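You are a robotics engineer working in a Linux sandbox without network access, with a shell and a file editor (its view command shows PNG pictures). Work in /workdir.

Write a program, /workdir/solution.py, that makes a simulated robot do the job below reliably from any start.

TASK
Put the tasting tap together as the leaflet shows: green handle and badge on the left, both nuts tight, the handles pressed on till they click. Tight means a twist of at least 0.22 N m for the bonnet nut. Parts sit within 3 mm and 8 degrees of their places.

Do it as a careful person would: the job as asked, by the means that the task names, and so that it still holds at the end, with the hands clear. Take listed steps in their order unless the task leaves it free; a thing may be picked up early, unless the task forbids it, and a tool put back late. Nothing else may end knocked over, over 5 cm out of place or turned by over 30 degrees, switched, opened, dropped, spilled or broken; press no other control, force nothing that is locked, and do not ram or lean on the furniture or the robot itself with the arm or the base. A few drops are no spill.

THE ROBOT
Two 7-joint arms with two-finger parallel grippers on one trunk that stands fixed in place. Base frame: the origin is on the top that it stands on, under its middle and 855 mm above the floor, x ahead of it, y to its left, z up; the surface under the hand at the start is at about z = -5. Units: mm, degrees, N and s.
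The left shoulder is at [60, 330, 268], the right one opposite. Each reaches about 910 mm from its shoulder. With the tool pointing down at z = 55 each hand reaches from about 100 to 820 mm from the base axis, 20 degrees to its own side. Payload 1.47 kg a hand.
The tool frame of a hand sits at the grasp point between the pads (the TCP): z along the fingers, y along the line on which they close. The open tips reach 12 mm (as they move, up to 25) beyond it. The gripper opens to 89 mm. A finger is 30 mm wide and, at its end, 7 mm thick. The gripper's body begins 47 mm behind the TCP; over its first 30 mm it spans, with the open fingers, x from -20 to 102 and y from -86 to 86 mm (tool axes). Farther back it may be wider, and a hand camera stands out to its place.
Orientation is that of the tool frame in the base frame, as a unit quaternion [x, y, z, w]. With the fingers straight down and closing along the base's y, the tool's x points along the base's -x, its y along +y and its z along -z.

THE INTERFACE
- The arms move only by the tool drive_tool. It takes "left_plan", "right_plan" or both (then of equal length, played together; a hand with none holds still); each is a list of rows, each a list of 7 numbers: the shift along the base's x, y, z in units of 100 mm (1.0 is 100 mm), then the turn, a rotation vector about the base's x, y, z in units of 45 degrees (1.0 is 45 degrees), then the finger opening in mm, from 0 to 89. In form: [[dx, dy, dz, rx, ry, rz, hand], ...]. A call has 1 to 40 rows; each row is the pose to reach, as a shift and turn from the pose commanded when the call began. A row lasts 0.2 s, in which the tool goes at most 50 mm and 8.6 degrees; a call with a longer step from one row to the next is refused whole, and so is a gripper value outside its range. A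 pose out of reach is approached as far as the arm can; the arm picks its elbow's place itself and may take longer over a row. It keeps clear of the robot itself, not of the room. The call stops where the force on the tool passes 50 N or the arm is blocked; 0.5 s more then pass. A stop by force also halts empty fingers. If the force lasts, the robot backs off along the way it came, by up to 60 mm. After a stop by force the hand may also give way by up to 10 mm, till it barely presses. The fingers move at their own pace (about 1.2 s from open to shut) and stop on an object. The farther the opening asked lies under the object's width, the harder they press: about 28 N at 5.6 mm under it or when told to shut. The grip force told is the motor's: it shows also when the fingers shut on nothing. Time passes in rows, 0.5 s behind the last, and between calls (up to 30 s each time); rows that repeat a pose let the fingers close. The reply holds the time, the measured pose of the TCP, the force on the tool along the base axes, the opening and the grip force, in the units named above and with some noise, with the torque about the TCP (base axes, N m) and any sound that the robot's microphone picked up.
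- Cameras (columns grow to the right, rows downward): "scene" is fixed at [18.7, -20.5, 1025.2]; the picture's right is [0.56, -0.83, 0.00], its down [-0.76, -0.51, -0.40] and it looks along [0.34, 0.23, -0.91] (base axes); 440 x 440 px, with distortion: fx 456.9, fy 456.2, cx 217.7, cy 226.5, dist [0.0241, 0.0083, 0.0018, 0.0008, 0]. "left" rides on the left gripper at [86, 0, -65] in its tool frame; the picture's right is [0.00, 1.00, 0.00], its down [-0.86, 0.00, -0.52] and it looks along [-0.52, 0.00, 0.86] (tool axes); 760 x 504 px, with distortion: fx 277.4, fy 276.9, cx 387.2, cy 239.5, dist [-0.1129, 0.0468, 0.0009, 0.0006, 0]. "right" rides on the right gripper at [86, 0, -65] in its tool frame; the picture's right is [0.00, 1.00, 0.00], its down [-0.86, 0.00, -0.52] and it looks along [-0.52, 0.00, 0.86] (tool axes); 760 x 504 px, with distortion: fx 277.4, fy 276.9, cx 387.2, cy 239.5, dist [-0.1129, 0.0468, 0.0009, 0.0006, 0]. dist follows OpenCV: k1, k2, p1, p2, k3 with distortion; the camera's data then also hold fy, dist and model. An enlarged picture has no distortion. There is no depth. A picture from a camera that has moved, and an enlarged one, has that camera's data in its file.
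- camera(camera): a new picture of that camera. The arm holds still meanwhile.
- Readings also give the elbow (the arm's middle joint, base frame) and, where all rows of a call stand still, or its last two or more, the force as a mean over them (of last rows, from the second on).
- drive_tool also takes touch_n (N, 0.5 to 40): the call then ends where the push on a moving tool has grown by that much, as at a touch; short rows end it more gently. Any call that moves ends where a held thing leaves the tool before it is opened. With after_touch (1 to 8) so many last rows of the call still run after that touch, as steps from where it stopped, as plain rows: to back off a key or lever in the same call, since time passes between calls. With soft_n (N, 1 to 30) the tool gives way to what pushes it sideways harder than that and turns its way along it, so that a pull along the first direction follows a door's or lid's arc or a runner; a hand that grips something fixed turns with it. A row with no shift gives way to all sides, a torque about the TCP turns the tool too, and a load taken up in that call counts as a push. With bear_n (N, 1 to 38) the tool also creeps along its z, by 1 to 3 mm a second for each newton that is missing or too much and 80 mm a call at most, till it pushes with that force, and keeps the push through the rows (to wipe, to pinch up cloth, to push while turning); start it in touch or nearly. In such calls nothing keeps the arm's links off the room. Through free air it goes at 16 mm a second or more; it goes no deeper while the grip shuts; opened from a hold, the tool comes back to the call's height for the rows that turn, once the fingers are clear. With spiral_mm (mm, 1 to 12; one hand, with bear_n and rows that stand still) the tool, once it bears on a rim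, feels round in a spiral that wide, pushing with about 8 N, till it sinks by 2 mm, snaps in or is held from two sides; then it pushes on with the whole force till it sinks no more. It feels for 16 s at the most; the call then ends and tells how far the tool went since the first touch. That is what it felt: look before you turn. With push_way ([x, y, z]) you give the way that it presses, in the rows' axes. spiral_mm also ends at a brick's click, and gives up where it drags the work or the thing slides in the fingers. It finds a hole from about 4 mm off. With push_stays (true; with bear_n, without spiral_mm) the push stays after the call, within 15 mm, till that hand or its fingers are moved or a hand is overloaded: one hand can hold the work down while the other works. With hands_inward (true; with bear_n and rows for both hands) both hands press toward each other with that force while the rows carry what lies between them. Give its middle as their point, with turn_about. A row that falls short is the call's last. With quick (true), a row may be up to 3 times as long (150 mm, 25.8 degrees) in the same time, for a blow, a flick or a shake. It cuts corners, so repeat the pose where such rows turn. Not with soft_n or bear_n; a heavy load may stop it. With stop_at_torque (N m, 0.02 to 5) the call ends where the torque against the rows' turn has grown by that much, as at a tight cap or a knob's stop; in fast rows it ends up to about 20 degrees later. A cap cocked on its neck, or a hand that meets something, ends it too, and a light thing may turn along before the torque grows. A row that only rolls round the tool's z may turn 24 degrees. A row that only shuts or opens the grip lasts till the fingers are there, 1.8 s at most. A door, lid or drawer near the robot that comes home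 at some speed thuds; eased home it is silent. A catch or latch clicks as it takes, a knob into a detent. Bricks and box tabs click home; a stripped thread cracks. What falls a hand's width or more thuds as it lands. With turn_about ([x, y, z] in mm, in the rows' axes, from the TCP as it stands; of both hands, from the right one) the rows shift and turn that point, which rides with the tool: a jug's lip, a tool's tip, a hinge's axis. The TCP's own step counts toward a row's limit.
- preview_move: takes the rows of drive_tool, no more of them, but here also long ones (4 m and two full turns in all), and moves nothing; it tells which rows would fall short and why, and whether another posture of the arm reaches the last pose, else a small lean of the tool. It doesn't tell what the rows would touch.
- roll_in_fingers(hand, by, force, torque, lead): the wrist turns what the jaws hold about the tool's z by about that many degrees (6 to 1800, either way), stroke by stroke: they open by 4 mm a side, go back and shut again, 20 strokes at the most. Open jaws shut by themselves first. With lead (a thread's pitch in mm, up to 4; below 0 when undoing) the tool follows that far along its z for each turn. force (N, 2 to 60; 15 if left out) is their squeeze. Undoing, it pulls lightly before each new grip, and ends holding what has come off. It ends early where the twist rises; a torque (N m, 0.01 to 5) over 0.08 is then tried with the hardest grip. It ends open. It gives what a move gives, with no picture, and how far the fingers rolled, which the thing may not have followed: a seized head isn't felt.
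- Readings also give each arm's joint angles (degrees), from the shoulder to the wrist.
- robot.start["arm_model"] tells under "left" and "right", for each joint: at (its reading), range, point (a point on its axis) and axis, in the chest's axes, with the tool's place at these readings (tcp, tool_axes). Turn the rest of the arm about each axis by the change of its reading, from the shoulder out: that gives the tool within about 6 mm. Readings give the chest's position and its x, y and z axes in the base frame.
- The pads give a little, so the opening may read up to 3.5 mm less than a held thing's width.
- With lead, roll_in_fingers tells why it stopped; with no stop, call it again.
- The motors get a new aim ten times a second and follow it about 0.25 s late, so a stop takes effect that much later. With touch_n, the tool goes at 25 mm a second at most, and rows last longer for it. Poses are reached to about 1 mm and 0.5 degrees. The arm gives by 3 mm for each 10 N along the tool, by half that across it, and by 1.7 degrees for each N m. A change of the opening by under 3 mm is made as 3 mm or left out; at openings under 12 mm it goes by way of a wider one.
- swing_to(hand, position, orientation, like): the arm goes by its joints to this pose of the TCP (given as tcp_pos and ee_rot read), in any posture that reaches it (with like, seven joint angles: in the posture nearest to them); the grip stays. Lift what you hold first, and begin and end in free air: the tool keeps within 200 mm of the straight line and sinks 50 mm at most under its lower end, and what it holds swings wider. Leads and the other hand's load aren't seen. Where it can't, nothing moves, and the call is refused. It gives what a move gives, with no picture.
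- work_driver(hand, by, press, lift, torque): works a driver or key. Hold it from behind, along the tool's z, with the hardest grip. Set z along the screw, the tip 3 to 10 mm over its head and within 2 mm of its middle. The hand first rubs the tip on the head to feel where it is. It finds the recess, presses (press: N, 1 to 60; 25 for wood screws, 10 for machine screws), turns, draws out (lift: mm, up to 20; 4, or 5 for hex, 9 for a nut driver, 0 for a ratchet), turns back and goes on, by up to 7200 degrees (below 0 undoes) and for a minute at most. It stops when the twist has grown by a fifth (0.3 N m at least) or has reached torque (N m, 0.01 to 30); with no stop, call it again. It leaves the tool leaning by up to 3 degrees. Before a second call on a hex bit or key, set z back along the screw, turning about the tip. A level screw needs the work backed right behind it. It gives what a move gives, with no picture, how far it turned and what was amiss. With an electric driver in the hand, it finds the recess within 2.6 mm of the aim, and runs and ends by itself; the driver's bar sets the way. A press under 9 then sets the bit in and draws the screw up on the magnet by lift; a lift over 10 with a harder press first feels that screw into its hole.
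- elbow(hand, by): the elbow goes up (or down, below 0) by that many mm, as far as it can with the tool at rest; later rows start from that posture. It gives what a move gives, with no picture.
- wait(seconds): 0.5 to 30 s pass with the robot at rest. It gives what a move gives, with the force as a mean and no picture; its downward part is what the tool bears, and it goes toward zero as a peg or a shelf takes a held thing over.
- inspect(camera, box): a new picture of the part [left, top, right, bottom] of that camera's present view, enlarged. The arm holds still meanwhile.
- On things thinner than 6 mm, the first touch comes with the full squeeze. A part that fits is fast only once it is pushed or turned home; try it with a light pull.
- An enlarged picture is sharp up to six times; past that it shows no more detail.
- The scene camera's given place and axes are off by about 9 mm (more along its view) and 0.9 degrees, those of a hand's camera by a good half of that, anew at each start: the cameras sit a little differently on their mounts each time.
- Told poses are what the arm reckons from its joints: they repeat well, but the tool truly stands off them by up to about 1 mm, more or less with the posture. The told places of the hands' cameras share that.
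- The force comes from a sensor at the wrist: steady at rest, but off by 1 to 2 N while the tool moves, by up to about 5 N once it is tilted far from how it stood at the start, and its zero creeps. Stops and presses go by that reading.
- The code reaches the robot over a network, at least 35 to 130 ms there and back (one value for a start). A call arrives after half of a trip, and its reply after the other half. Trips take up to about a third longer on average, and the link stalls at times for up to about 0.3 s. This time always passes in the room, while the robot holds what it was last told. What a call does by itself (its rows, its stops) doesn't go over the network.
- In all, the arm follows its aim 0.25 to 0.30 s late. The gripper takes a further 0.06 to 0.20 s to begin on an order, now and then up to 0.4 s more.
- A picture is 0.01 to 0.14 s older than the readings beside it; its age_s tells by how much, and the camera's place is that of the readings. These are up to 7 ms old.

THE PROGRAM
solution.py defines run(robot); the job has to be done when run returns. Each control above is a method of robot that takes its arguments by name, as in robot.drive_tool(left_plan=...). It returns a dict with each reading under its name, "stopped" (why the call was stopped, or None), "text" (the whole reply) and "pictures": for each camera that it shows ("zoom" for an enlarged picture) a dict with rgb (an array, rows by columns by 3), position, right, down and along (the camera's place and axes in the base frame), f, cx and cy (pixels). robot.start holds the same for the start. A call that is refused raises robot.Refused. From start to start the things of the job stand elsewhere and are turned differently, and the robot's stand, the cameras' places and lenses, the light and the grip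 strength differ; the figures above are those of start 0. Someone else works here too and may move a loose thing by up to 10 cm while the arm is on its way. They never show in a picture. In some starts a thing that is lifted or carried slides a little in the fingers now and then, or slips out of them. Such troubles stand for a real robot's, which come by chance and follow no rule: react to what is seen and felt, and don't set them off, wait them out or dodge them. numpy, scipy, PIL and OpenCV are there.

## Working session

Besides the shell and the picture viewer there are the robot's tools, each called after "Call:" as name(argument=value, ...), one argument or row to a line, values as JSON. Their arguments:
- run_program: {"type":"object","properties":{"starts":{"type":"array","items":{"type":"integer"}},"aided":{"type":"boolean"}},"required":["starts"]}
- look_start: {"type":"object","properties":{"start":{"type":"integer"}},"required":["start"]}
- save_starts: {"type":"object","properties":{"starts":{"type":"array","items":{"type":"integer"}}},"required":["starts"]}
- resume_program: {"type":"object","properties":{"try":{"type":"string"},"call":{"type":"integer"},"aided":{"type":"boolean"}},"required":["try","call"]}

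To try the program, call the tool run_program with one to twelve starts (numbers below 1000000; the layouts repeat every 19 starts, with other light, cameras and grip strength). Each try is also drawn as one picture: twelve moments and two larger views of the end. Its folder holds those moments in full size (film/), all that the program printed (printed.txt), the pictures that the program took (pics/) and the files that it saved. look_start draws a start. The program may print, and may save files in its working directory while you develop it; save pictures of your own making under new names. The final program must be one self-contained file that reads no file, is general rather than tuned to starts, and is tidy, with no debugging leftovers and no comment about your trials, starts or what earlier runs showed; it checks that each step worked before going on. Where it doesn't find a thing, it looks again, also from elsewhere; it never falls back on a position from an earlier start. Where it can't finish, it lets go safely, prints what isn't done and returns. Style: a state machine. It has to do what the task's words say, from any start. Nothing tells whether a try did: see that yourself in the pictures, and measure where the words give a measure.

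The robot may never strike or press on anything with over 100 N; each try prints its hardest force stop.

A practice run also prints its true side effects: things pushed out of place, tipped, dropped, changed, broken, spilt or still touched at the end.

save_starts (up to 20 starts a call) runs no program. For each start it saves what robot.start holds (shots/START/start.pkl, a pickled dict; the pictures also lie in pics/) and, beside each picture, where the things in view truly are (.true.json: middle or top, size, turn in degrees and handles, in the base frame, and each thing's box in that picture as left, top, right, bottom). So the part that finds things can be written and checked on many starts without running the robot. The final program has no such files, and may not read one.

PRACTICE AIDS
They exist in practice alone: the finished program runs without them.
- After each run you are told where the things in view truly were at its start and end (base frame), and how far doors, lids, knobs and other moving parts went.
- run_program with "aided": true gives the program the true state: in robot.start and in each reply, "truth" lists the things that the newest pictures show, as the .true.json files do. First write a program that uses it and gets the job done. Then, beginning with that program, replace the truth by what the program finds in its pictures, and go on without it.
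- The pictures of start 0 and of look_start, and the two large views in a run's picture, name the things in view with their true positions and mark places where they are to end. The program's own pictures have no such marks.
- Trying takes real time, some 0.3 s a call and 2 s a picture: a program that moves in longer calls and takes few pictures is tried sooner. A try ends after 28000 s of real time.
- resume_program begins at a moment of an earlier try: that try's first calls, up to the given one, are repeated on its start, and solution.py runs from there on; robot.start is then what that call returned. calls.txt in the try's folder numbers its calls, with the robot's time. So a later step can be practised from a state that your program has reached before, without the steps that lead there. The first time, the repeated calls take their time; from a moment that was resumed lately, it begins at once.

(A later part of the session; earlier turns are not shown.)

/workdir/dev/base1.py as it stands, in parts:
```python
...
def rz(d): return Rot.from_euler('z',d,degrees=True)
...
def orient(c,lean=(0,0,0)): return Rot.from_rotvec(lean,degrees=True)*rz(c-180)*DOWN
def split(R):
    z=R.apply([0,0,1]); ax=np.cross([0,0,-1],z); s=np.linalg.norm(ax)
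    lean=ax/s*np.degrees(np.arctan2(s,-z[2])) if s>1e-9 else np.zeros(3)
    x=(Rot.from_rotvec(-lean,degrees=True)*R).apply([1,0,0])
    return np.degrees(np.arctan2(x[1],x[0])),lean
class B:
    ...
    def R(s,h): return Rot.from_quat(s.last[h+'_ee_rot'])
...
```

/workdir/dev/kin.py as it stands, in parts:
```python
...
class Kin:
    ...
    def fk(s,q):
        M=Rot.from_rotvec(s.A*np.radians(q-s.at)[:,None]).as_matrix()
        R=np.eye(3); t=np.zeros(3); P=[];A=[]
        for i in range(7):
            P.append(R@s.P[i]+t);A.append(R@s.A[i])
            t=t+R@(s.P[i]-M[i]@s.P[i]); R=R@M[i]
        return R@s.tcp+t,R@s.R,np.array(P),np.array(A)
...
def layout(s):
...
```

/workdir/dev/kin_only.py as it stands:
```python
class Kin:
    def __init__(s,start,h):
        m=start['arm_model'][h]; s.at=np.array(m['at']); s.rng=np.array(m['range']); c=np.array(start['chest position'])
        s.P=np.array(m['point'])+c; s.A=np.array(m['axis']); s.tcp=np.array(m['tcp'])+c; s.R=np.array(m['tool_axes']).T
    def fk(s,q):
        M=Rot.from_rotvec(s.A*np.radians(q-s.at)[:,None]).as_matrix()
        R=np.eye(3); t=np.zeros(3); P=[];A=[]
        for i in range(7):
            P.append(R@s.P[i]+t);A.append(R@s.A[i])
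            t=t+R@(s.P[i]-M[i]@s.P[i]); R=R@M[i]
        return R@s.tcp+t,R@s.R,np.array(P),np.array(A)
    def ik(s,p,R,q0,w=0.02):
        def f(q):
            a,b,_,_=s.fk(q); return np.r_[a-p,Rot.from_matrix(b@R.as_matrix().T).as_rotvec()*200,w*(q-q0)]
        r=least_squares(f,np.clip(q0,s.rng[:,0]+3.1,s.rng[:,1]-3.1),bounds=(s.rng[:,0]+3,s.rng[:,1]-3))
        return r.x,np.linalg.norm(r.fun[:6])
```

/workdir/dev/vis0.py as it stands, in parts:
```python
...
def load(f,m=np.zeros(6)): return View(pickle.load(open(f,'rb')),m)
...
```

View /tmp/m1.png

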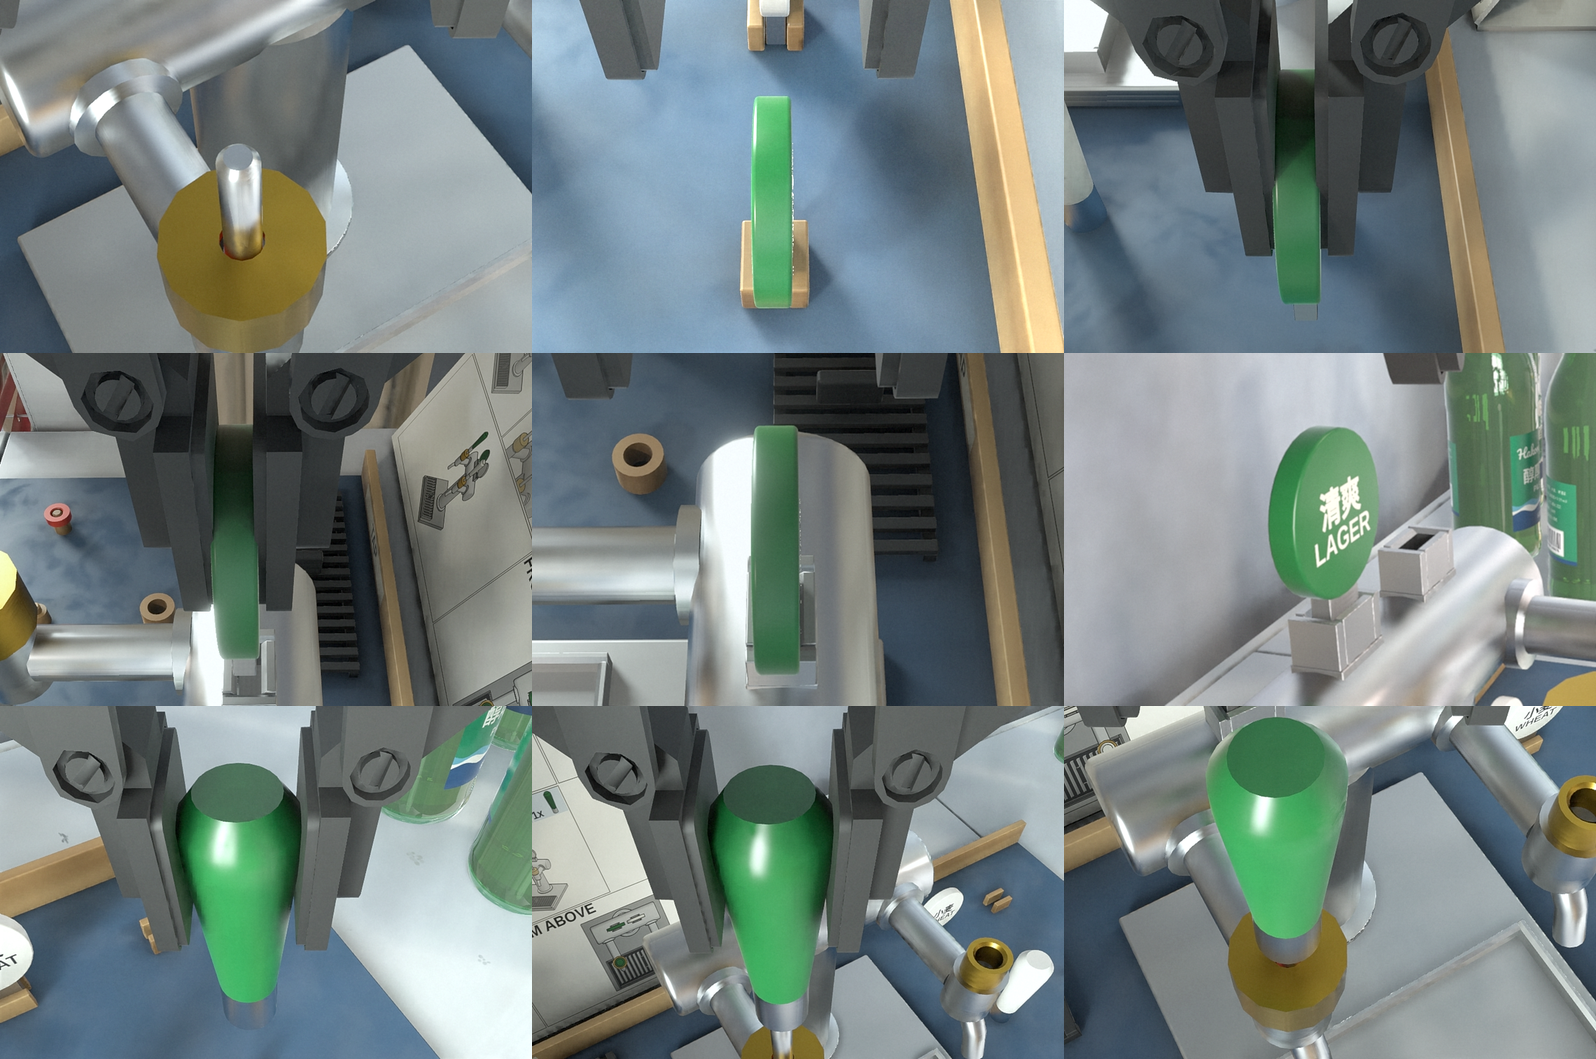

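View /tmp/m2.png

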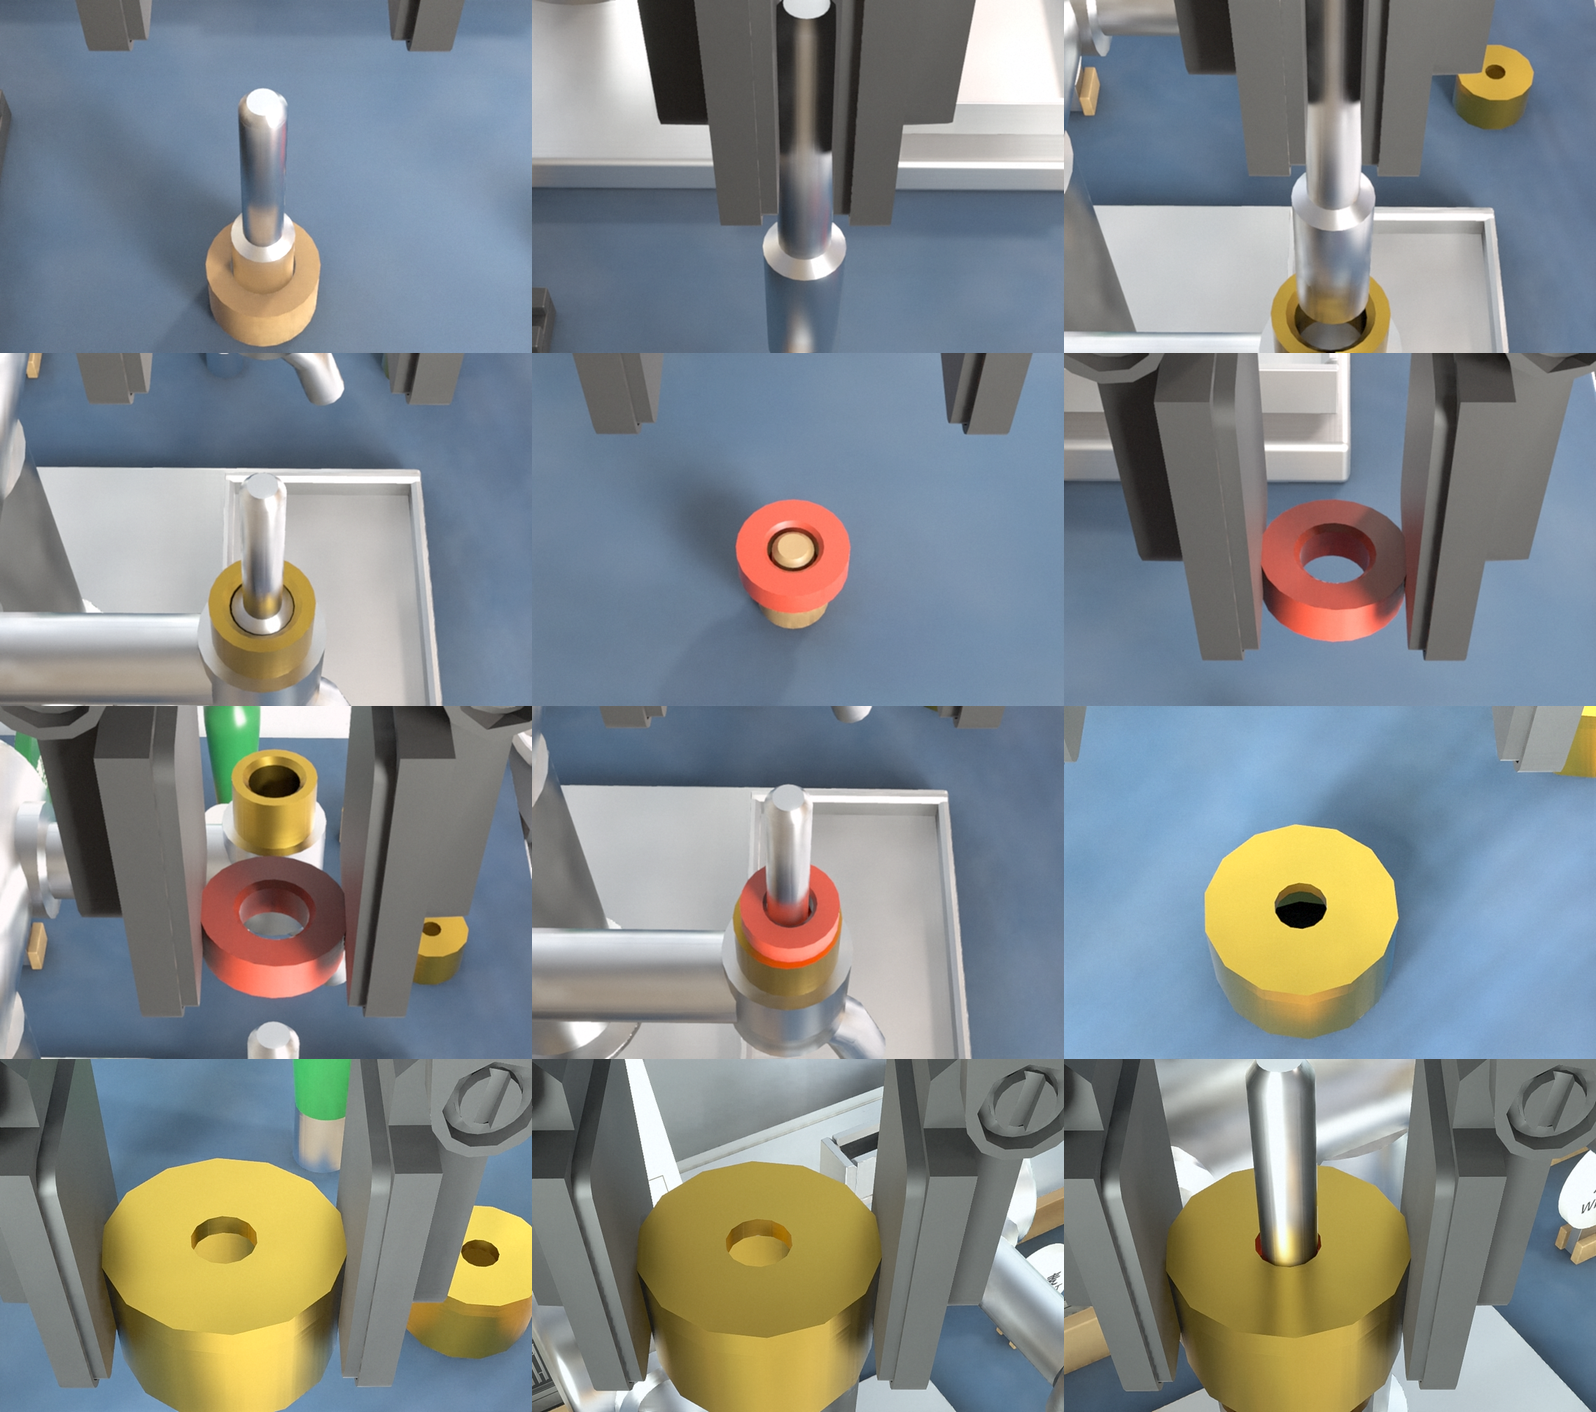

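```bash
cd /workdir
cat runs/008_start7/calls.txt | cut -c1-220 | head -8; python - <<'E'
import pickle,numpy as np
d=pickle.load(open('shots/0/start.pkl','rb'))
print(d.keys()); print(d['arm_model']['left']); 
import sys; sys.path.insert(0,'dev')
from kin import *
np.set_printoptions(precision=2,suppress=True,linewidth=200)
for s in (0,7):
  d=pickle.load(open(f'shots/{s}/start.pkl','rb'))
  for h in('left','right'):
    K=Kin(d,h); p,R,P,A=K.fk(np.zeros(7)); print(p,R.ravel(),P.ravel(),A.ravel())
for s in range(19):
    T,yaw,th=layout(s); d=pickle.load(open(f'shots/{s}/start.pkl','rb'))
    f=lambda p: np.round(rz(-yaw).apply(np.array(p)-T)).astype(int).tolist()
    print(s,np.round(T),round(yaw),f([60,330,0])[:2],f([60,-330,0])[:2],f(d['left_tcp_pos']),f(d['right_tcp_pos']),np.round(d['left_joint angles']).astype(int).tolist(),np.round(d['right_joint angles']).astype(int).tolist())
print(sorted({t['name'] for s in range(19) for t in layout(s)[2]}))
E
```

```text
1 1.9 s drive_tool
2 6.5 s drive_tool
3 7.8 s drive_tool
4 12.2 s swing_to
5 12.3 s preview_move
6 14.4 s drive_tool
7 14.6 s preview_move
8 15.8 s drive_tool
dict_keys(['stopped', 'text', 'time_s', 'left_tcp_pos', 'left_ee_rot', 'left_ft_force', 'left_ft_torque', 'left_width', 'left_gripper_force', 'left_joint angles', 'left_elbow', 'right_tcp_pos', 'right_ee_rot', 'right_ft_force', 'right_ft_torque', 'right_width', 'right_gripper_force', 'right_joint angles', 'right_elbow', 'chest position', 'chest axes', 'pictures', 'arm_model'])
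{'at': [-52.74, -18.11, 14.35, 103.1, 4.46, 94.45, 141.3], 'range': [[-175.0, 175.0], [-116.0, 118.0], [-175.0, 175.0], [-3.0, 181.0], [-175.0, 175.0], [-95.0, 178.0], [-175.0, 175.0]], 'point': [[60.0, 330.0, 0.0], [60.0, 330.0, 0.0], [4.9, 257.5, 278.5], [44.5, 288.1, 294.3], [309.9, 493.3, 398.0], [309.9, 493.3, 398.0], [369.3, 540.8, 301.0]], 'axis': [[0.0, 0.0, -1.0], [-0.7959, 0.6054, 0.0], [0.1882, 0.2474, -0.9505], [-0.6284, 0.7741, 0.0771], [-0.7778, -0.6237, -0.0778], [-0.6256, 0.7802, -0.0004], [-0.0005, 0.0002, 1.0]], 'slides': [False, False, False, False, False, False, False], 'tcp': [369.3, 540.8, 151.2], 'tool_axes': [[-1.0, -0.0003, -0.0005], [-0.0003, 1.0, -0.0002], [0.0005, -0.0002, -1.0]]}
[ -41.05  329.85 1150.19] [-1.  0. -0. -0. -1. -0. -0. -0.  1.] [  60.1   329.9   267.9    60.1   329.9   267.9    60.12  329.86  560.91  112.6   329.88  560.9    35.09  329.94  903.38   35.09  329.94  903.38  -40.95  329.88 1000.39] [ 0.  0. -1. -0.  1.  0. -0. -0. -1.  0.  1.  0. -0. -0. -1.  0.  1. -0.  0.  0. -1.]
[ -40.94 -330.13 1150.28] [-1.  0.  0. -0. -1. -0.  0. -0.  1.] [  60.1  -330.1   267.9    60.1  -330.1   267.9    60.07 -330.07  560.88  112.58 -330.11  560.98   35.11 -330.12  903.43   35.11 -330.12  903.43  -40.96 -330.15 1000.48] [ 0.  0.  1.  0.  1.  0. -0. -0.  1.  0.  1.  0.  0. -0.  1.  0.  1.  0.  0. -0.  1.]
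[ -40.88  329.94 1150.23] [-1. -0.  0.  0. -1.  0.  0.  0.  1.] [  60.1   330.    267.9    60.1   330.    267.9    60.17  329.98  560.9   112.6   330.02  560.92   35.09  330.03  903.42   35.09  330.03  903.42  -40.88  330.   1000.43] [ 0.  0. -1.  0.  1.  0. -0. -0. -1.  0.  1. -0.  0.  0. -1.  0.  1.  0. -0. -0. -1.]
[ -40.98 -330.07 1150.3 ] [-1. -0. -0.  0. -1. -0. -0. -0.  1.] [  60.1  -330.    267.9    60.1  -330.    267.9    60.14 -330.04  560.9   112.61 -330.03  560.95   35.01 -330.06  903.47   35.01 -330.06  903.47  -40.97 -330.04 1000.5 ] [ 0.  0.  1.  0.  1.  0. -0. -0.  1.  0.  1.  0. -0. -0.  1.  0.  1.  0. -0. -0.  1.]
0 [354. 173.   4.] 4 [-284, 176] [-326, -483] [38, 366, 415] [99, -148, 338] [-53, -18, 14, 103, 4, 94, 141] [36, 13, 7, 82, -2, 85, -137]
1 [345. 172.   6.] 10 [-252, 206] [-368, -444] [103, 309, 325] [18, -170, 373] [-59, -24, 26, 121, 10, 81, 144] [40, 0, 5, 92, 0, 88, -134]
2 [294.  88.   5.] 1 [-231, 245] [-239, -415] [61, 212, 369] [161, -166, 379] [42, -39, -23, 123, -14, 93, -157] [25, 0, 8, 92, 0, 88, -147]
3 [364. 108.   6.] 13 [-248, 284] [-393, -360] [11, 224, 405] [63, -160, 378] [-55, -48, 28, 118, 21, 105, 151] [26, 6, 12, 85, -1, 90, -143]
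4 [392.  73.  -1.] 3 [-319, 274] [-352, -386] [-20, 217, 360] [-25, -181, 396] [60, -44, -33, 124, -22, 94, -146] [54, -17, -15, 106, -4, 90, -141]
5 [367.  77.   0.] 8 [-268, 295] [-363, -358] [38, 188, 344] [-5, -154, 381] [34, -32, -17, 126, -9, 85, -159] [41, -12, -3, 105, -1, 88, -141]
6 [371.  78.   4.] 9 [-268, 298] [-372, -354] [182, 342, 342] [-68, -93, 392] [-77, -10, 56, 103, 8, 82, 158] [44, -14, 5, 104, 1, 90, -131]
7 [329. 215.   0.] 9 [-246, 157] [-354, -494] [112, 298, 396] [-90, -538, 357] [-54, -18, 19, 106, 6, 91, 144] [84, -69, -37, 126, -37, 113, -128]
8 [402.  30.   7.] -6 [-370, 265] [-305, -392] [-66, 139, 387] [-14, -149, 366] [48, -28, -14, 115, -7, 92, -145] [55, -20, -16, 112, -5, 87, -141]
9 [333.  25.   9.] -7 [-309, 268] [-226, -387] [-9, 162, 396] [63, -105, 410] [48, -30, -14, 114, -7, 95, -145] [43, -12, -5, 98, -1, 94, -142]
10 [403.  96.   6.] 0 [-344, 233] [-341, -427] [-33, 181, 357] [-14, -147, 311] [62, -41, -34, 122, -21, 93, -146] [36, -10, 4, 113, 1, 77, -140]
11 [379.  87.   0.] 7 [-288, 279] [-367, -376] [-1, 213, 350] [57, -171, 386] [34, -38, -19, 128, -11, 89, -161] [28, 0, 4, 91, 0, 89, -147]
12 [339.  40.   5.] -7 [-313, 253] [-232, -402] [-3, 132, 329] [56, -130, 393] [52, -30, -17, 126, -9, 83, -142] [44, -15, -6, 104, -2, 90, -142]
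13 [372. -53.   2.] -15 [-400, 290] [-230, -348] [-60, 192, 345] [108, -166, 329] [65, -28, -26, 121, -12, 84, -137] [88, -39, -53, 117, -30, 89, -138]
14 [353. -29.   7.] -12 [-360, 293] [-226, -354] [-11, 150, 393] [22, -159, 358] [49, -18, -12, 107, -4, 91, -142] [61, -35, -23, 122, -13, 90, -139]
15 [329.  93.   6.] 5 [-245, 262] [-308, -395] [-12, 158, 409] [41, -164, 326] [55, -44, -20, 119, -14, 102, -142] [36, -12, 3, 112, 0, 79, -142]
16 [336.  65.   2.] -2 [-285, 255] [-262, -404] [-24, 163, 388] [125, -138, 374] [57, -41, -21, 122, -14, 97, -141] [28, -1, 4, 94, 0, 87, -148]
17 [372.  78.   7.] 5 [-288, 280] [-349, -377] [24, 186, 343] [8, -107, 416] [54, -36, -30, 124, -17, 88, -151] [38, -3, 4, 88, 0, 95, -138]
18 [344. 169.   6.] 11 [-247, 213] [-375, -434] [103, 334, 346] [-51, -117, 375] [-60, -23, 24, 117, 9, 84, 141] [51, -4, 4, 96, 0, 88, -125]
['bean packet', 'beer bottle', 'blue work board', 'bonnet nut', 'crown cap', 'drip grid', 'right curtain', 'ring pull', 'seal ring', 'tap badge', 'tap handle', 'tap leaflet', 'tap lever', 'tap tower']
```

View /workdir/runs/010_start13/film.png

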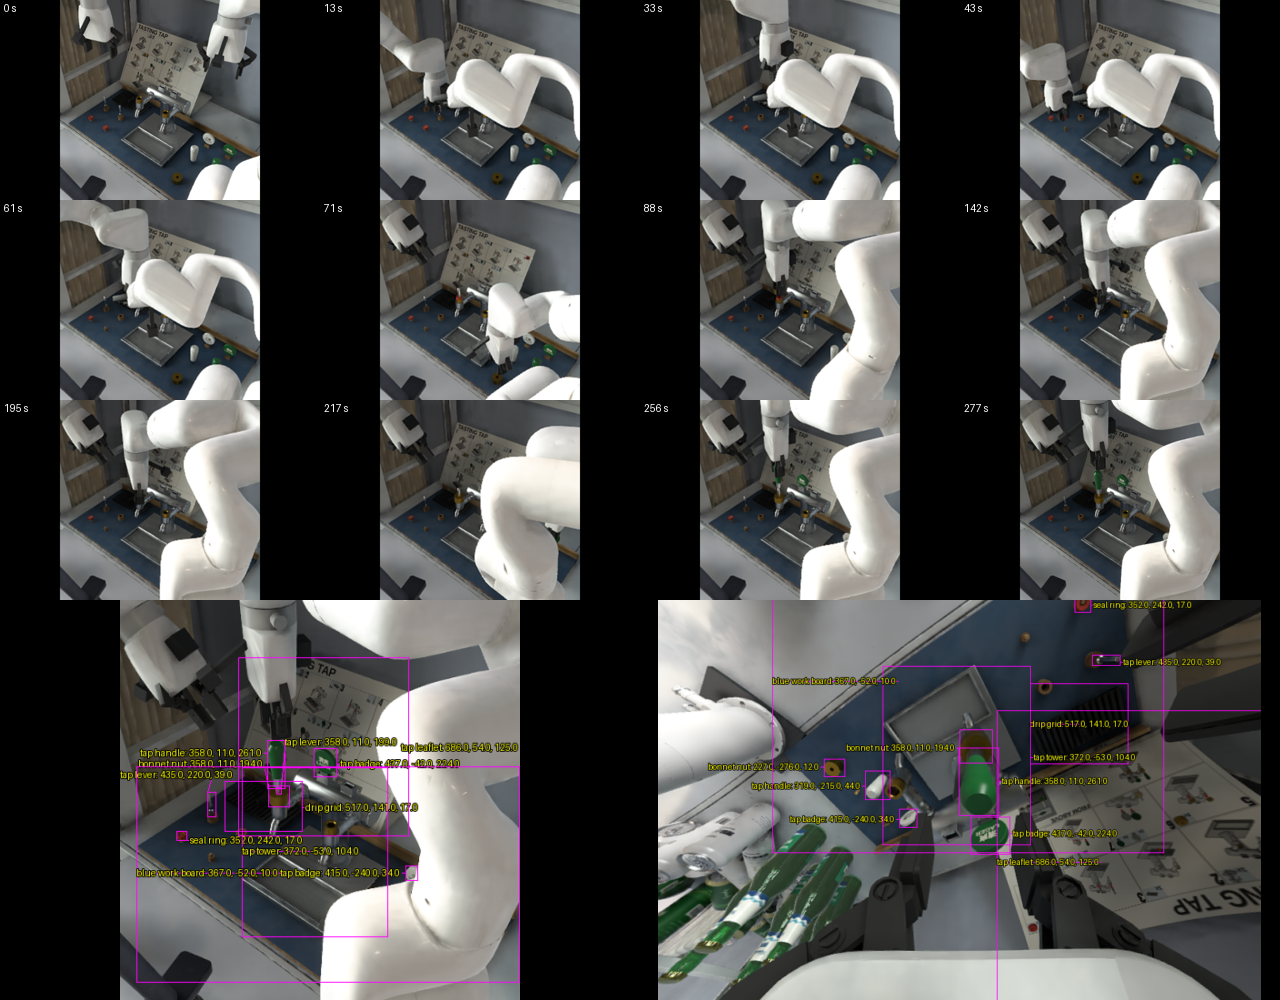

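```bash
cd /workdir && python - <<'E'
import sys; sys.path.insert(0,'dev')
from kin import *
from collections import defaultdict
D=defaultdict(list)
for s in range(19):
    T,yaw,th=layout(s)
    for t in th:
        if t['name'] in('bean packet','beer bottle','crown cap','right curtain','ring pull','tap leaflet','blue work board'):
            p=rz(-yaw).apply(np.array(t['centre'])-T)
            D[(t['name'],tuple(np.round(p/12).astype(int)*12))].append((s,t['size'],round(t['yaw']+90-yaw),t['tilt']))
for k in sorted(D): print(k[0],[int(a) for a in k[1]],[a[0] for a in D[k]],D[k][0][1:])
E
cat dev/base1.py dev/kin_only.py > solution.py; cat >> solution.py <<'E'
import time
def run(robot):
    t0=time.time(); print(time.strftime('%X'))
    h='right'; K=Kin(robot.start,h); o=robot.start
    robot.drive_tool(left_plan=[[0,.3*i,.3*i,0,0,0,89] for i in range(1,4)])
    def sw(p,c,seed,lean=(0,0,0)):
        R=orient(c,lean); q,e=K.ik(np.array(p,float),R,np.array(seed,float)); t=time.time()
        o=robot.swing_to(hand=h,position=list(p),orientation=list(R.as_quat()),like=list(q))
        print('swing',o['time_s'],round(time.time()-t,1),np.round(q),np.round(o[h+'_joint angles']-q,1),np.round(np.array(o[h+'_tcp_pos'])-p,1),np.round((Rot.from_quat(o[h+'_ee_rot'])*R.inv()).as_rotvec(degrees=True),2),[l for l in o['text'].split('\n') if not l.startswith(('left_','right_','chest','time'))])
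        return np.array(p,float),R
    def dr(p,R,d,n=1,hold=0,w=60):
        d=np.array(d,float); t=time.time()
        o=robot.drive_tool(right_plan=[list(d*min(i,n)/n/100)+[0,0,0,w] for i in range(1,n+1+hold)])
        p+=d; print(' drive',d,n,hold,o['time_s'],round(time.time()-t,1),np.round(np.array(o[h+'_tcp_pos'])-p,1),np.round((Rot.from_quat(o[h+'_ee_rot'])*R.inv()).as_rotvec(degrees=True),2))
    p,R=sw([350,-100,450],135,[40,-10,0,90,0,80,-95])
    dr(p,R,[0,0,0]); dr(p,R,[0,0,0],1,8)
    p,R=sw([350,0,420],-90,[50,-10,0,90,0,80,140])
    dr(p,R,[0,0,-60],2); dr(p,R,[0,0,0]); dr(p,R,[0,0,0],1,8)
    for d in ([0,0,-10],[0,0,-10],[.5,0,-5],[0,.5,-5],[-1,0,-5],[0,-1,-5],[0,0,-10],[1,0,0],[0,1,0],[-1,0,0],[0,-1,0],[0,0,40]): dr(p,R,d,2)
    p,R=sw([350,-250,400],-90,[0,-10,25,90,0,80,100])
    p,R=sw([350,-250,400],-90,[40,-10,-25,90,0,80,100])
    p,R=sw([360,-240,400],-85,[40,-10,-25,90,0,80,100])
    for i in range(2):
        t=time.time(); robot.camera(camera=h); t1=time.time(); robot.inspect(camera=h,box=[300,200,400,260]); print(round(t1-t,1),round(time.time()-t1,1))
    print(time.time()-t0,time.strftime('%X'))
E
```

```text
Traceback (most recent call last):
  File "<stdin>", line 10, in <module>
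KeyError: 'size'
```

Call:
run_program(
  starts=[4,8,10],
)

```text
start 4: the program crashed; ended at 1 s after 1 calls; force stops 0; side effects: none; picture: runs/011_start4/film.png
truly, at the start (base frame, mm): drip grid middle [471.0, 302.0, 14.0], turned -87.0 degrees; tap lever middle [368.0, 352.0, 37.0], turned -87.0 degrees; seal ring middle [283.0, 348.0, 14.0], turned -87.0 degrees; tap badge middle [495.0, -177.0, 32.0], turned -87.0 degrees; tap lever middle [372.0, 262.0, 37.0], turned -87.0 degrees; seal ring middle [288.0, 258.0, 14.0], turned -87.0 degrees; tap badge middle [491.0, -92.0, 32.0], turned -87.0 degrees; bonnet nut middle [296.0, -102.0, 9.0], turned -87.0 degrees; tap handle middle [396.0, -182.0, 41.0], turned -87.0 degrees; bonnet nut middle [365.0, -274.0, 8.0], turned -164.0 degrees; tap handle middle [391.0, -97.0, 41.0], turned -87.0 degrees; crown cap middle [445.0, -396.0, 264.0], turned -73.0 degrees; crown cap middle [542.0, -383.0, 264.0], turned -49.0 degrees; tap tower middle [392.0, 73.0, 101.0], turned -87.0 degrees; tap leaflet middle [654.0, 227.0, 123.0], turned -86.0 degrees; right curtain middle [173.0, 666.0, 349.0], slid to 644.6 (shut 0.0, open 806.0)
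truly, at the end (base frame, mm): drip grid middle [471.0, 302.0, 14.0], turned -87.0 degrees; tap lever middle [368.0, 352.0, 37.0], turned -87.0 degrees; seal ring middle [283.0, 348.0, 14.0], turned -87.0 degrees; tap badge middle [495.0, -177.0, 32.0], turned -87.0 degrees; tap lever middle [372.0, 262.0, 37.0], turned -87.0 degrees; seal ring middle [288.0, 258.0, 14.0], turned -87.0 degrees; tap badge middle [491.0, -92.0, 32.0], turned -87.0 degrees; bonnet nut middle [296.0, -102.0, 9.0], turned -87.0 degrees; tap handle middle [396.0, -182.0, 41.0], turned -87.0 degrees; bonnet nut middle [365.0, -274.0, 8.0], turned -164.0 degrees; tap handle middle [391.0, -97.0, 41.0], turned -87.0 degrees; crown cap middle [445.0, -396.0, 264.0], turned -73.0 degrees; crown cap middle [542.0, -383.0, 264.0], turned -49.0 degrees; tap tower middle [392.0, 73.0, 101.0], turned -87.0 degrees; right curtain middle [173.0, 666.0, 349.0], slid to 644.6 (shut 0.0, open 806.0); ring pull middle [336.0, -453.0, 154.0], turned to -0.0 degrees (shut 0.0, open 85.0)
truly, parts that move: right curtain slides from 0 (shut) to 806 (open) mm: 644.6 at the start, 644.6 to 644.6 on the way, 644.6 at the end; ring pull turns from 0 (shut) to 85 (open) degrees: -0 at the start, -0 to -0 on the way, -0 at the end
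22:22:00
Traceback (most recent call last):
  File "solution.py", line 90, in run
    p,R=sw([350,-100,450],135,[40,-10,0,90,0,80,-95])
        ~~^^^^^^^^^^^^^^^^^^^^^^^^^^^^^^^^^^^^^^^^^^^
  File "solution.py", line 82, in sw
    R=orient(c,lean); q,e=K.ik(np.array(p,float),R,np.array(seed,float)); t=time.time()
                          ~~~~^^^^^^^^^^^^^^^^^^^^^^^^^^^^^^^^^^^^^^^^^^
  File "solution.py", line 74, in ik
    r=least_squares(f,np.clip(q0,s.rng[:,0]+3.1,s.rng[:,1]-3.1),bounds=(s.rng[:,0]+3,s.rng[:,1]-3))
      ^^^^^^^^^^^^^
NameError: name 'least_squares' is not defined

start 8: the program crashed; ended at 1 s after 1 calls; force stops 0; side effects: none; picture: runs/011_start8/film.png
truly, at the start (base frame, mm): drip grid middle [514.0, 245.0, 22.0], turned -96.0 degrees; tap lever middle [420.0, 309.0, 44.0], turned -96.0 degrees; seal ring middle [335.0, 318.0, 22.0], turned -96.0 degrees; tap badge middle [466.0, -233.0, 39.0], turned -96.0 degrees; tap lever middle [411.0, 220.0, 44.0], turned -96.0 degrees; seal ring middle [326.0, 228.0, 22.0], turned -96.0 degrees; tap badge middle [475.0, -148.0, 39.0], turned -96.0 degrees; bonnet nut middle [299.0, -125.0, 17.0], turned 69.0 degrees; tap handle middle [392.0, -244.0, 19.0], turned 89.0 degrees; bonnet nut middle [296.0, -237.0, 17.0], turned -18.0 degrees; tap handle middle [408.0, -141.0, 19.0], turned 111.0 degrees; tap tower middle [402.0, 30.0, 109.0], turned -96.0 degrees; crown cap middle [384.0, -442.0, 271.0], turned -82.0 degrees; crown cap middle [482.0, -444.0, 271.0], turned -58.0 degrees; blue work board middle [397.0, 30.0, 15.0], turned -96.0 degrees; beer bottle middle [384.0, -442.0, 135.0], turned -82.0 degrees
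truly, at the end (base frame, mm): drip grid middle [514.0, 245.0, 22.0], turned -96.0 degrees; tap lever middle [420.0, 309.0, 44.0], turned -96.0 degrees; seal ring middle [335.0, 318.0, 22.0], turned -96.0 degrees; tap badge middle [466.0, -233.0, 39.0], turned -96.0 degrees; tap lever middle [411.0, 220.0, 44.0], turned -96.0 degrees; seal ring middle [326.0, 228.0, 22.0], turned -96.0 degrees; tap badge middle [475.0, -148.0, 39.0], turned -96.0 degrees; bonnet nut middle [299.0, -125.0, 17.0], turned 69.0 degrees; tap handle middle [392.0, -244.0, 19.0], turned 89.0 degrees; bonnet nut middle [296.0, -237.0, 17.0], turned -18.0 degrees; tap handle middle [408.0, -141.0, 19.0], turned 111.0 degrees; tap tower middle [402.0, 30.0, 109.0], turned -96.0 degrees; crown cap middle [384.0, -442.0, 271.0], turned -82.0 degrees; crown cap middle [482.0, -444.0, 271.0], turned -58.0 degrees; blue work board middle [397.0, 30.0, 15.0], turned -96.0 degrees; right curtain middle [274.0, 648.0, 357.0], slid to 644.6 (shut 0.0, open 806.0)
truly, parts that move: right curtain slides from 0 (shut) to 806 (open) mm: 644.6 at the start, 644.6 to 644.6 on the way, 644.6 at the end
22:22:00
Traceback (most recent call last):
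  File "solution.py", line 90, in run
    p,R=sw([350,-100,450],135,[40,-10,0,90,0,80,-95])
        ~~^^^^^^^^^^^^^^^^^^^^^^^^^^^^^^^^^^^^^^^^^^^
  File "solution.py", line 82, in sw
    R=orient(c,lean); q,e=K.ik(np.array(p,float),R,np.array(seed,float)); t=time.time()
                          ~~~~^^^^^^^^^^^^^^^^^^^^^^^^^^^^^^^^^^^^^^^^^^
  File "solution.py", line 74, in ik
    r=least_squares(f,np.clip(q0,s.rng[:,0]+3.1,s.rng[:,1]-3.1),bounds=(s.rng[:,0]+3,s.rng[:,1]-3))
      ^^^^^^^^^^^^^
NameError: name 'least_squares' is not defined

start 10: the program crashed; ended at 1 s after 1 calls; force stops 0; side effects: none; picture: runs/011_start10/film.png
truly, at the start (base frame, mm): drip grid middle [494.0, 321.0, 21.0], turned -90.0 degrees; tap lever middle [394.0, 376.0, 44.0], turned -90.0 degrees; seal ring middle [309.0, 376.0, 21.0], turned -90.0 degrees; tap badge middle [492.0, -159.0, 38.0], turned -90.0 degrees; tap lever middle [394.0, 286.0, 44.0], turned -90.0 degrees; seal ring middle [309.0, 286.0, 21.0], turned -90.0 degrees; tap badge middle [492.0, -74.0, 38.0], turned -90.0 degrees; bonnet nut middle [293.0, -58.0, 16.0], turned 81.0 degrees; tap handle middle [387.0, -184.0, 18.0], turned -56.0 degrees; bonnet nut middle [289.0, -175.0, 16.0], turned -104.0 degrees; tap handle middle [372.0, -53.0, 18.0], turned 95.0 degrees; tap tower middle [403.0, 96.0, 108.0], turned -90.0 degrees; crown cap middle [429.0, -375.0, 271.0], turned -76.0 degrees; blue work board middle [398.0, 96.0, 15.0], turned -90.0 degrees; crown cap middle [527.0, -367.0, 271.0], turned -52.0 degrees; beer bottle middle [429.0, -375.0, 135.0], turned -76.0 degrees
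truly, at the end (base frame, mm): drip grid middle [494.0, 321.0, 21.0], turned -90.0 degrees; tap lever middle [394.0, 376.0, 44.0], turned -90.0 degrees; seal ring middle [309.0, 376.0, 21.0], turned -90.0 degrees; tap badge middle [492.0, -159.0, 38.0], turned -90.0 degrees; tap lever middle [394.0, 286.0, 44.0], turned -90.0 degrees; seal ring middle [309.0, 286.0, 21.0], turned -90.0 degrees; tap badge middle [492.0, -74.0, 38.0], turned -90.0 degrees; bonnet nut middle [293.0, -58.0, 16.0], turned 81.0 degrees; tap handle middle [387.0, -184.0, 18.0], turned -56.0 degrees; bonnet nut middle [289.0, -175.0, 16.0], turned -104.0 degrees; tap handle middle [372.0, -53.0, 18.0], turned 95.0 degrees; tap tower middle [403.0, 96.0, 108.0], turned -90.0 degrees; crown cap middle [429.0, -375.0, 271.0], turned -76.0 degrees; blue work board middle [398.0, 96.0, 15.0], turned -90.0 degrees; crown cap middle [527.0, -367.0, 271.0], turned -52.0 degrees; right curtain middle [217.0, 700.0, 356.0], slid to 644.6 (shut 0.0, open 806.0)
truly, parts that move: right curtain slides from 0 (shut) to 806 (open) mm: 644.6 at the start, 644.6 to 644.6 on the way, 644.6 at the end
22:22:00
Traceback (most recent call last):
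  File "solution.py", line 90, in run
    p,R=sw([350,-100,450],135,[40,-10,0,90,0,80,-95])
        ~~^^^^^^^^^^^^^^^^^^^^^^^^^^^^^^^^^^^^^^^^^^^
  File "solution.py", line 82, in sw
    R=orient(c,lean); q,e=K.ik(np.array(p,float),R,np.array(seed,float)); t=time.time()
                          ~~~~^^^^^^^^^^^^^^^^^^^^^^^^^^^^^^^^^^^^^^^^^^
  File "solution.py", line 74, in ik
    r=least_squares(f,np.clip(q0,s.rng[:,0]+3.1,s.rng[:,1]-3.1),bounds=(s.rng[:,0]+3,s.rng[:,1]-3))
      ^^^^^^^^^^^^^
NameError: name 'least_squares' is not defined
```

```bash
cd /workdir && sed -i '1a from scipy.optimize import least_squares' solution.py && python - <<'E'
import sys; sys.path.insert(0,'dev')
from kin import *
from collections import defaultdict
D=defaultdict(list)
for s in range(19):
    T,yaw,th=layout(s)
    for t in th:
        if t['name'] in('bean packet','beer bottle','crown cap','right curtain','ring pull','tap leaflet','blue work board'):
            p=rz(-yaw).apply(np.array(t['centre'])-T)
            D[(t['name'],tuple(np.round(p/12).astype(int)*12))].append((s,{k:v for k,v in t.items() if k not in('name','centre','box','yaw')},round(t.get('yaw',0)+90-yaw)))
for k in sorted(D): print(k[0],[int(a) for a in k[1]],[a[0] for a in D[k]],str(D[k][0][1:])[:200])
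E
```

```text
bean packet [-180, 468, 48] [13] ({'size': [100.0, 29.0, 135.0], 'tilt': 0, 'foot_top_z': [-15.0, 120.0]}, 0)
beer bottle [24, -468, 132] [1, 8, 10, 13, 14, 15] ({'size': [73.0, 73.0, 275.0], 'tilt': 0, 'foot_top_z': [-3.0, 271.0]}, 14)
beer bottle [120, -468, 132] [2] ({'size': [73.0, 73.0, 275.0], 'tilt': 0, 'foot_top_z': [-4.0, 271.0]}, 38)
beer bottle [132, -468, 132] [0, 13] ({'size': [73.0, 73.0, 275.0], 'tilt': 0, 'foot_top_z': [-5.0, 269.0]}, 38)
blue work board [0, 0, 12] [0, 3, 5, 6, 8, 9, 10, 11, 12, 13, 14, 15, 16, 17, 18] ({'size': [680.0, 320.0, 35.0], 'tilt': 0, 'foot_top_z': [-5.0, 30.0]}, 0)
crown cap [24, -468, 264] [1, 3, 4, 5, 6, 7, 8, 9, 10, 11, 12, 14, 15, 17, 18] ({'size': [31.0, 29.0, 6.0], 'tilt': 0, 'foot_top_z': [267.0, 273.0]}, 14)
crown cap [60, -600, 264] [7] ({'size': [31.0, 29.0, 6.0], 'tilt': 0, 'foot_top_z': [261.0, 267.0]}, -8)
crown cap [120, -468, 264] [2, 7, 9, 10, 14, 17] ({'size': [31.0, 29.0, 6.0], 'tilt': 0, 'foot_top_z': [266.0, 273.0]}, 38)
crown cap [132, -468, 264] [0, 1, 3, 4, 5, 6, 8, 11, 12, 15, 16] ({'size': [31.0, 29.0, 6.0], 'tilt': 0, 'foot_top_z': [265.0, 271.0]}, 38)
crown cap [228, -528, 264] [2, 16] ({'size': [31.0, 29.0, 6.0], 'tilt': 0, 'foot_top_z': [266.0, 273.0]}, 12)
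right curtain [-192, 600, 348] [0, 4, 18] ({'handles': [[64.0, 758.0, 425.0]], 'moves': 'slides', 'axis': [1.0, 0.06, 0.0], 'now': 644.6, 'shut_open': [0.0, 806.0]}, 86)
ring pull [-108, -624, 156] [7] ({'handles': [[342.0, -417.0, 155.0]], 'moves': 'turns', 'axis': [-0.19, -0.98, 0.0], 'pivot': [322.0, -413.0, 153.0], 'now': -0.0, 'shut_open': [0.0, 85.0]}, 81)
ring pull [-84, -528, 156] [7] ({'handles': [[349.0, -315.0, 155.0]], 'moves': 'turns', 'axis': [-0.05, -1.0, 0.0], 'pivot': [328.0, -314.0, 153.0], 'now': -0.0, 'shut_open': [0.0, 85.0]}, 81)
tap leaflet [252, 180, 120] [2, 9, 18] ({'size': [420.0, 193.0, 265.0], 'tilt': 0, 'foot_top_z': [-4.0, 262.0]}, 0)
tap leaflet [264, 108, 120] [17] ({'size': [420.0, 193.0, 265.0], 'tilt': 0, 'foot_top_z': [-2.0, 263.0]}, 0)
tap leaflet [264, 144, 120] [4] ({'size': [420.0, 193.0, 265.0], 'tilt': 0, 'foot_top_z': [-10.0, 256.0]}, 1)
tap leaflet [264, 156, 120] [5, 16] ({'size': [420.0, 193.0, 265.0], 'tilt': 0, 'foot_top_z': [-9.0, 256.0]}, -3)
tap leaflet [264, 168, 120] [6, 11] ({'size': [420.0, 193.0, 265.0], 'tilt': 0, 'foot_top_z': [-5.0, 261.0]}, -2)
tap leaflet [264, 180, 120] [3, 12] ({'size': [420.0, 193.0, 265.0], 'tilt': 0, 'foot_top_z': [-3.0, 263.0]}, -1)
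tap leaflet [276, 180, 120] [1] ({'size': [420.0, 193.0, 265.0], 'tilt': 0, 'foot_top_z': [-3.0, 262.0]}, 1)
```

Call:
run_program(
  starts=[4],
  aided=true,
)

```text
start 4: the program ran to its end; ended at 34 s after 27 calls; force stops 0; side effects: none; picture: runs/012_start4/film.png
truly, at the start (base frame, mm): drip grid middle [471.0, 302.0, 14.0], turned -87.0 degrees; tap lever middle [368.0, 352.0, 37.0], turned -87.0 degrees; seal ring middle [283.0, 348.0, 14.0], turned -87.0 degrees; tap badge middle [495.0, -177.0, 32.0], turned -87.0 degrees; tap lever middle [372.0, 262.0, 37.0], turned -87.0 degrees; seal ring middle [288.0, 258.0, 14.0], turned -87.0 degrees; tap badge middle [491.0, -92.0, 32.0], turned -87.0 degrees; bonnet nut middle [296.0, -102.0, 9.0], turned -87.0 degrees; tap handle middle [396.0, -182.0, 41.0], turned -87.0 degrees; bonnet nut middle [365.0, -274.0, 8.0], turned -164.0 degrees; tap handle middle [391.0, -97.0, 41.0], turned -87.0 degrees; crown cap middle [445.0, -396.0, 264.0], turned -73.0 degrees; crown cap middle [542.0, -383.0, 264.0], turned -49.0 degrees; tap tower middle [392.0, 73.0, 101.0], turned -87.0 degrees; tap leaflet middle [654.0, 227.0, 123.0], turned -86.0 degrees; right curtain middle [173.0, 666.0, 349.0], slid to 644.6 (shut 0.0, open 806.0)
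truly, at the end (base frame, mm): drip grid middle [471.0, 302.0, 14.0], turned -87.0 degrees; tap lever middle [368.0, 352.0, 37.0], turned -87.0 degrees; seal ring middle [283.0, 348.0, 14.0], turned -87.0 degrees; tap badge middle [495.0, -177.0, 32.0], turned -87.0 degrees; tap lever middle [372.0, 262.0, 37.0], turned -87.0 degrees; seal ring middle [288.0, 258.0, 14.0], turned -87.0 degrees; tap badge middle [491.0, -92.0, 32.0], turned -87.0 degrees; bonnet nut middle [296.0, -102.0, 9.0], turned -87.0 degrees; tap handle middle [396.0, -182.0, 41.0], turned -87.0 degrees; bonnet nut middle [365.0, -274.0, 8.0], turned -164.0 degrees; tap handle middle [391.0, -97.0, 41.0], turned -87.0 degrees; crown cap middle [445.0, -396.0, 264.0], turned -73.0 degrees; crown cap middle [542.0, -383.0, 264.0], turned -49.0 degrees; ring pull middle [336.0, -453.0, 154.0], turned to -0.0 degrees (shut 0.0, open 85.0); beer bottle middle [445.0, -396.0, 128.0], turned -73.0 degrees; right curtain middle [173.0, 666.0, 349.0], slid to 644.6 (shut 0.0, open 806.0)
truly, parts that move: right curtain slides from 0 (shut) to 806 (open) mm: 644.6 at the start, 644.6 to 644.6 on the way, 644.6 at the end; ring pull turns from 0 (shut) to 85 (open) degrees: -0 at the start, -0 to -0 on the way, -0 at the end
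22:22:26
swing 3.0 1.3 [ 40. -16.  -1.  97.  -0.  99. -96.] [ 0.1 -0.  -0.1  0.   0.   0.  -0. ] [-0.1 -0.2 -0.4] [ 0.04  0.11 -0.03] ['the left forearm leant on something, up to 8 N', 'hardest press of base, trunk or arm so far: 35 N', 'stops so far: 1']
 drive [0. 0. 0.] 1 0 4.4 1.1 [-0.2 -0.2 -0.4] [0.04 0.11 0.08]
 drive [0. 0. 0.] 1 8 6.8 1.7 [-0.2 -0.2 -0.4] [0.04 0.11 0.08]
swing 12.3 4.3 [ 49.  -5.  -1.  91.  -0.  94. 139.] [-10.2   0.2   9.6  -0.4   0.7   0.4  -0.7] [-0.2  0.1  0.2] [-0.24  0.08  0.16] ['the left forearm leant on something, up to 6 N', 'hardest press of base, trunk or arm so far: 35 N', 'stops so far: 1']
 drive [  0.   0. -60.] 2 0 13.3 1.0 [-0.4  0.   0.4] [-0.24  0.08  0.16]
 drive [0. 0. 0.] 1 0 14.1 0.7 [-0.5 -0.1  0.1] [-0.24  0.08  0.16]
 drive [0. 0. 0.] 1 8 16.5 1.8 [-0.5 -0.1  0.1] [-0.24  0.08  0.16]
 drive [  0.   0. -10.] 2 0 17.6 0.8 [ 0.2  0.  -0.2] [-0.24  0.08  0.16]
 drive [  0.   0. -10.] 2 0 18.6 1.0 [-0.1 -0.2  0.3] [-0.24  0.08  0.16]
 drive [ 0.5  0.  -5. ] 2 0 19.6 0.8 [-0.1 -0.1  0.5] [-0.24  0.08  0.16]
 drive [ 0.   0.5 -5. ] 2 0 20.7 0.8 [-0.2  0.3  0.4] [-0.24  0.08  0.16]
 drive [-1.  0. -5.] 2 0 21.7 0.8 [-0.2  0.2  0.3] [-0.24  0.08  0.16]
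 drive [ 0. -1. -5.] 2 0 22.7 0.8 [ 0.6 -0.1  0.1] [-0.24  0.08  0.16]
 drive [  0.   0. -10.] 2 0 23.7 1.0 [ 0.6  0.3 -0.6] [-0.24  0.08  0.16]
 drive [1. 0. 0.] 2 0 24.8 0.8 [-0.4  0.2 -0.4] [-0.24  0.08  0.16]
 drive [0. 1. 0.] 2 0 25.8 0.8 [ 0.3 -0.5 -0.4] [-0.24  0.08  0.16]
 drive [-1.  0.  0.] 2 0 26.8 0.8 [-0.1  0.1 -0.2] [-0.24  0.08  0.16]
 drive [ 0. -1.  0.] 2 0 27.9 0.8 [ 0.4  0.1 -0.3] [-0.24  0.08  0.16]
 drive [ 0.  0. 40.] 2 0 28.9 1.0 [-0.3 -0.4 -0.1] [-0.24  0.08  0.16]
swing 30.7 1.5 [ -2. -33.  12. 118.   6.  95.  98.] [-0.7 -0.2  0.5  0.1  0.4 -0.1 -0.1] [-0.2 -0.1  0.1] [ 0.24 -0.08 -0.16] ['the left forearm leant on something, up to 6 N', 'hardest press of base, trunk or arm so far: 35 N', 'stops so far: 1']
swing 32.4 1.5 [ 35. -33. -13. 118.  -7.  95. 114.] [ 1.7 -0.3 -1.   0.1 -0.6 -0.1  1. ] [ 0.4 -0.5 -0.4] [ 0.08 -0.08 -0.16] ['the left forearm leant on something, up to 7 N', 'hardest press of base, trunk or arm so far: 35 N', 'stops so far: 1']
swing 33.3 0.8 [ 37. -31. -14. 116.  -7.  94. 110.] [-2.   0.1  1.4  0.1  0.7 -0.2 -0.6] [-0.3 -0.3  0. ] [ 0.    0.   -0.06] ['the left forearm leant on something, up to 6 N', 'hardest press of base, trunk or arm so far: 35 N', 'stops so far: 1']
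1.4 0.7
0.9 0.7
30.830379486083984 22:22:57
```

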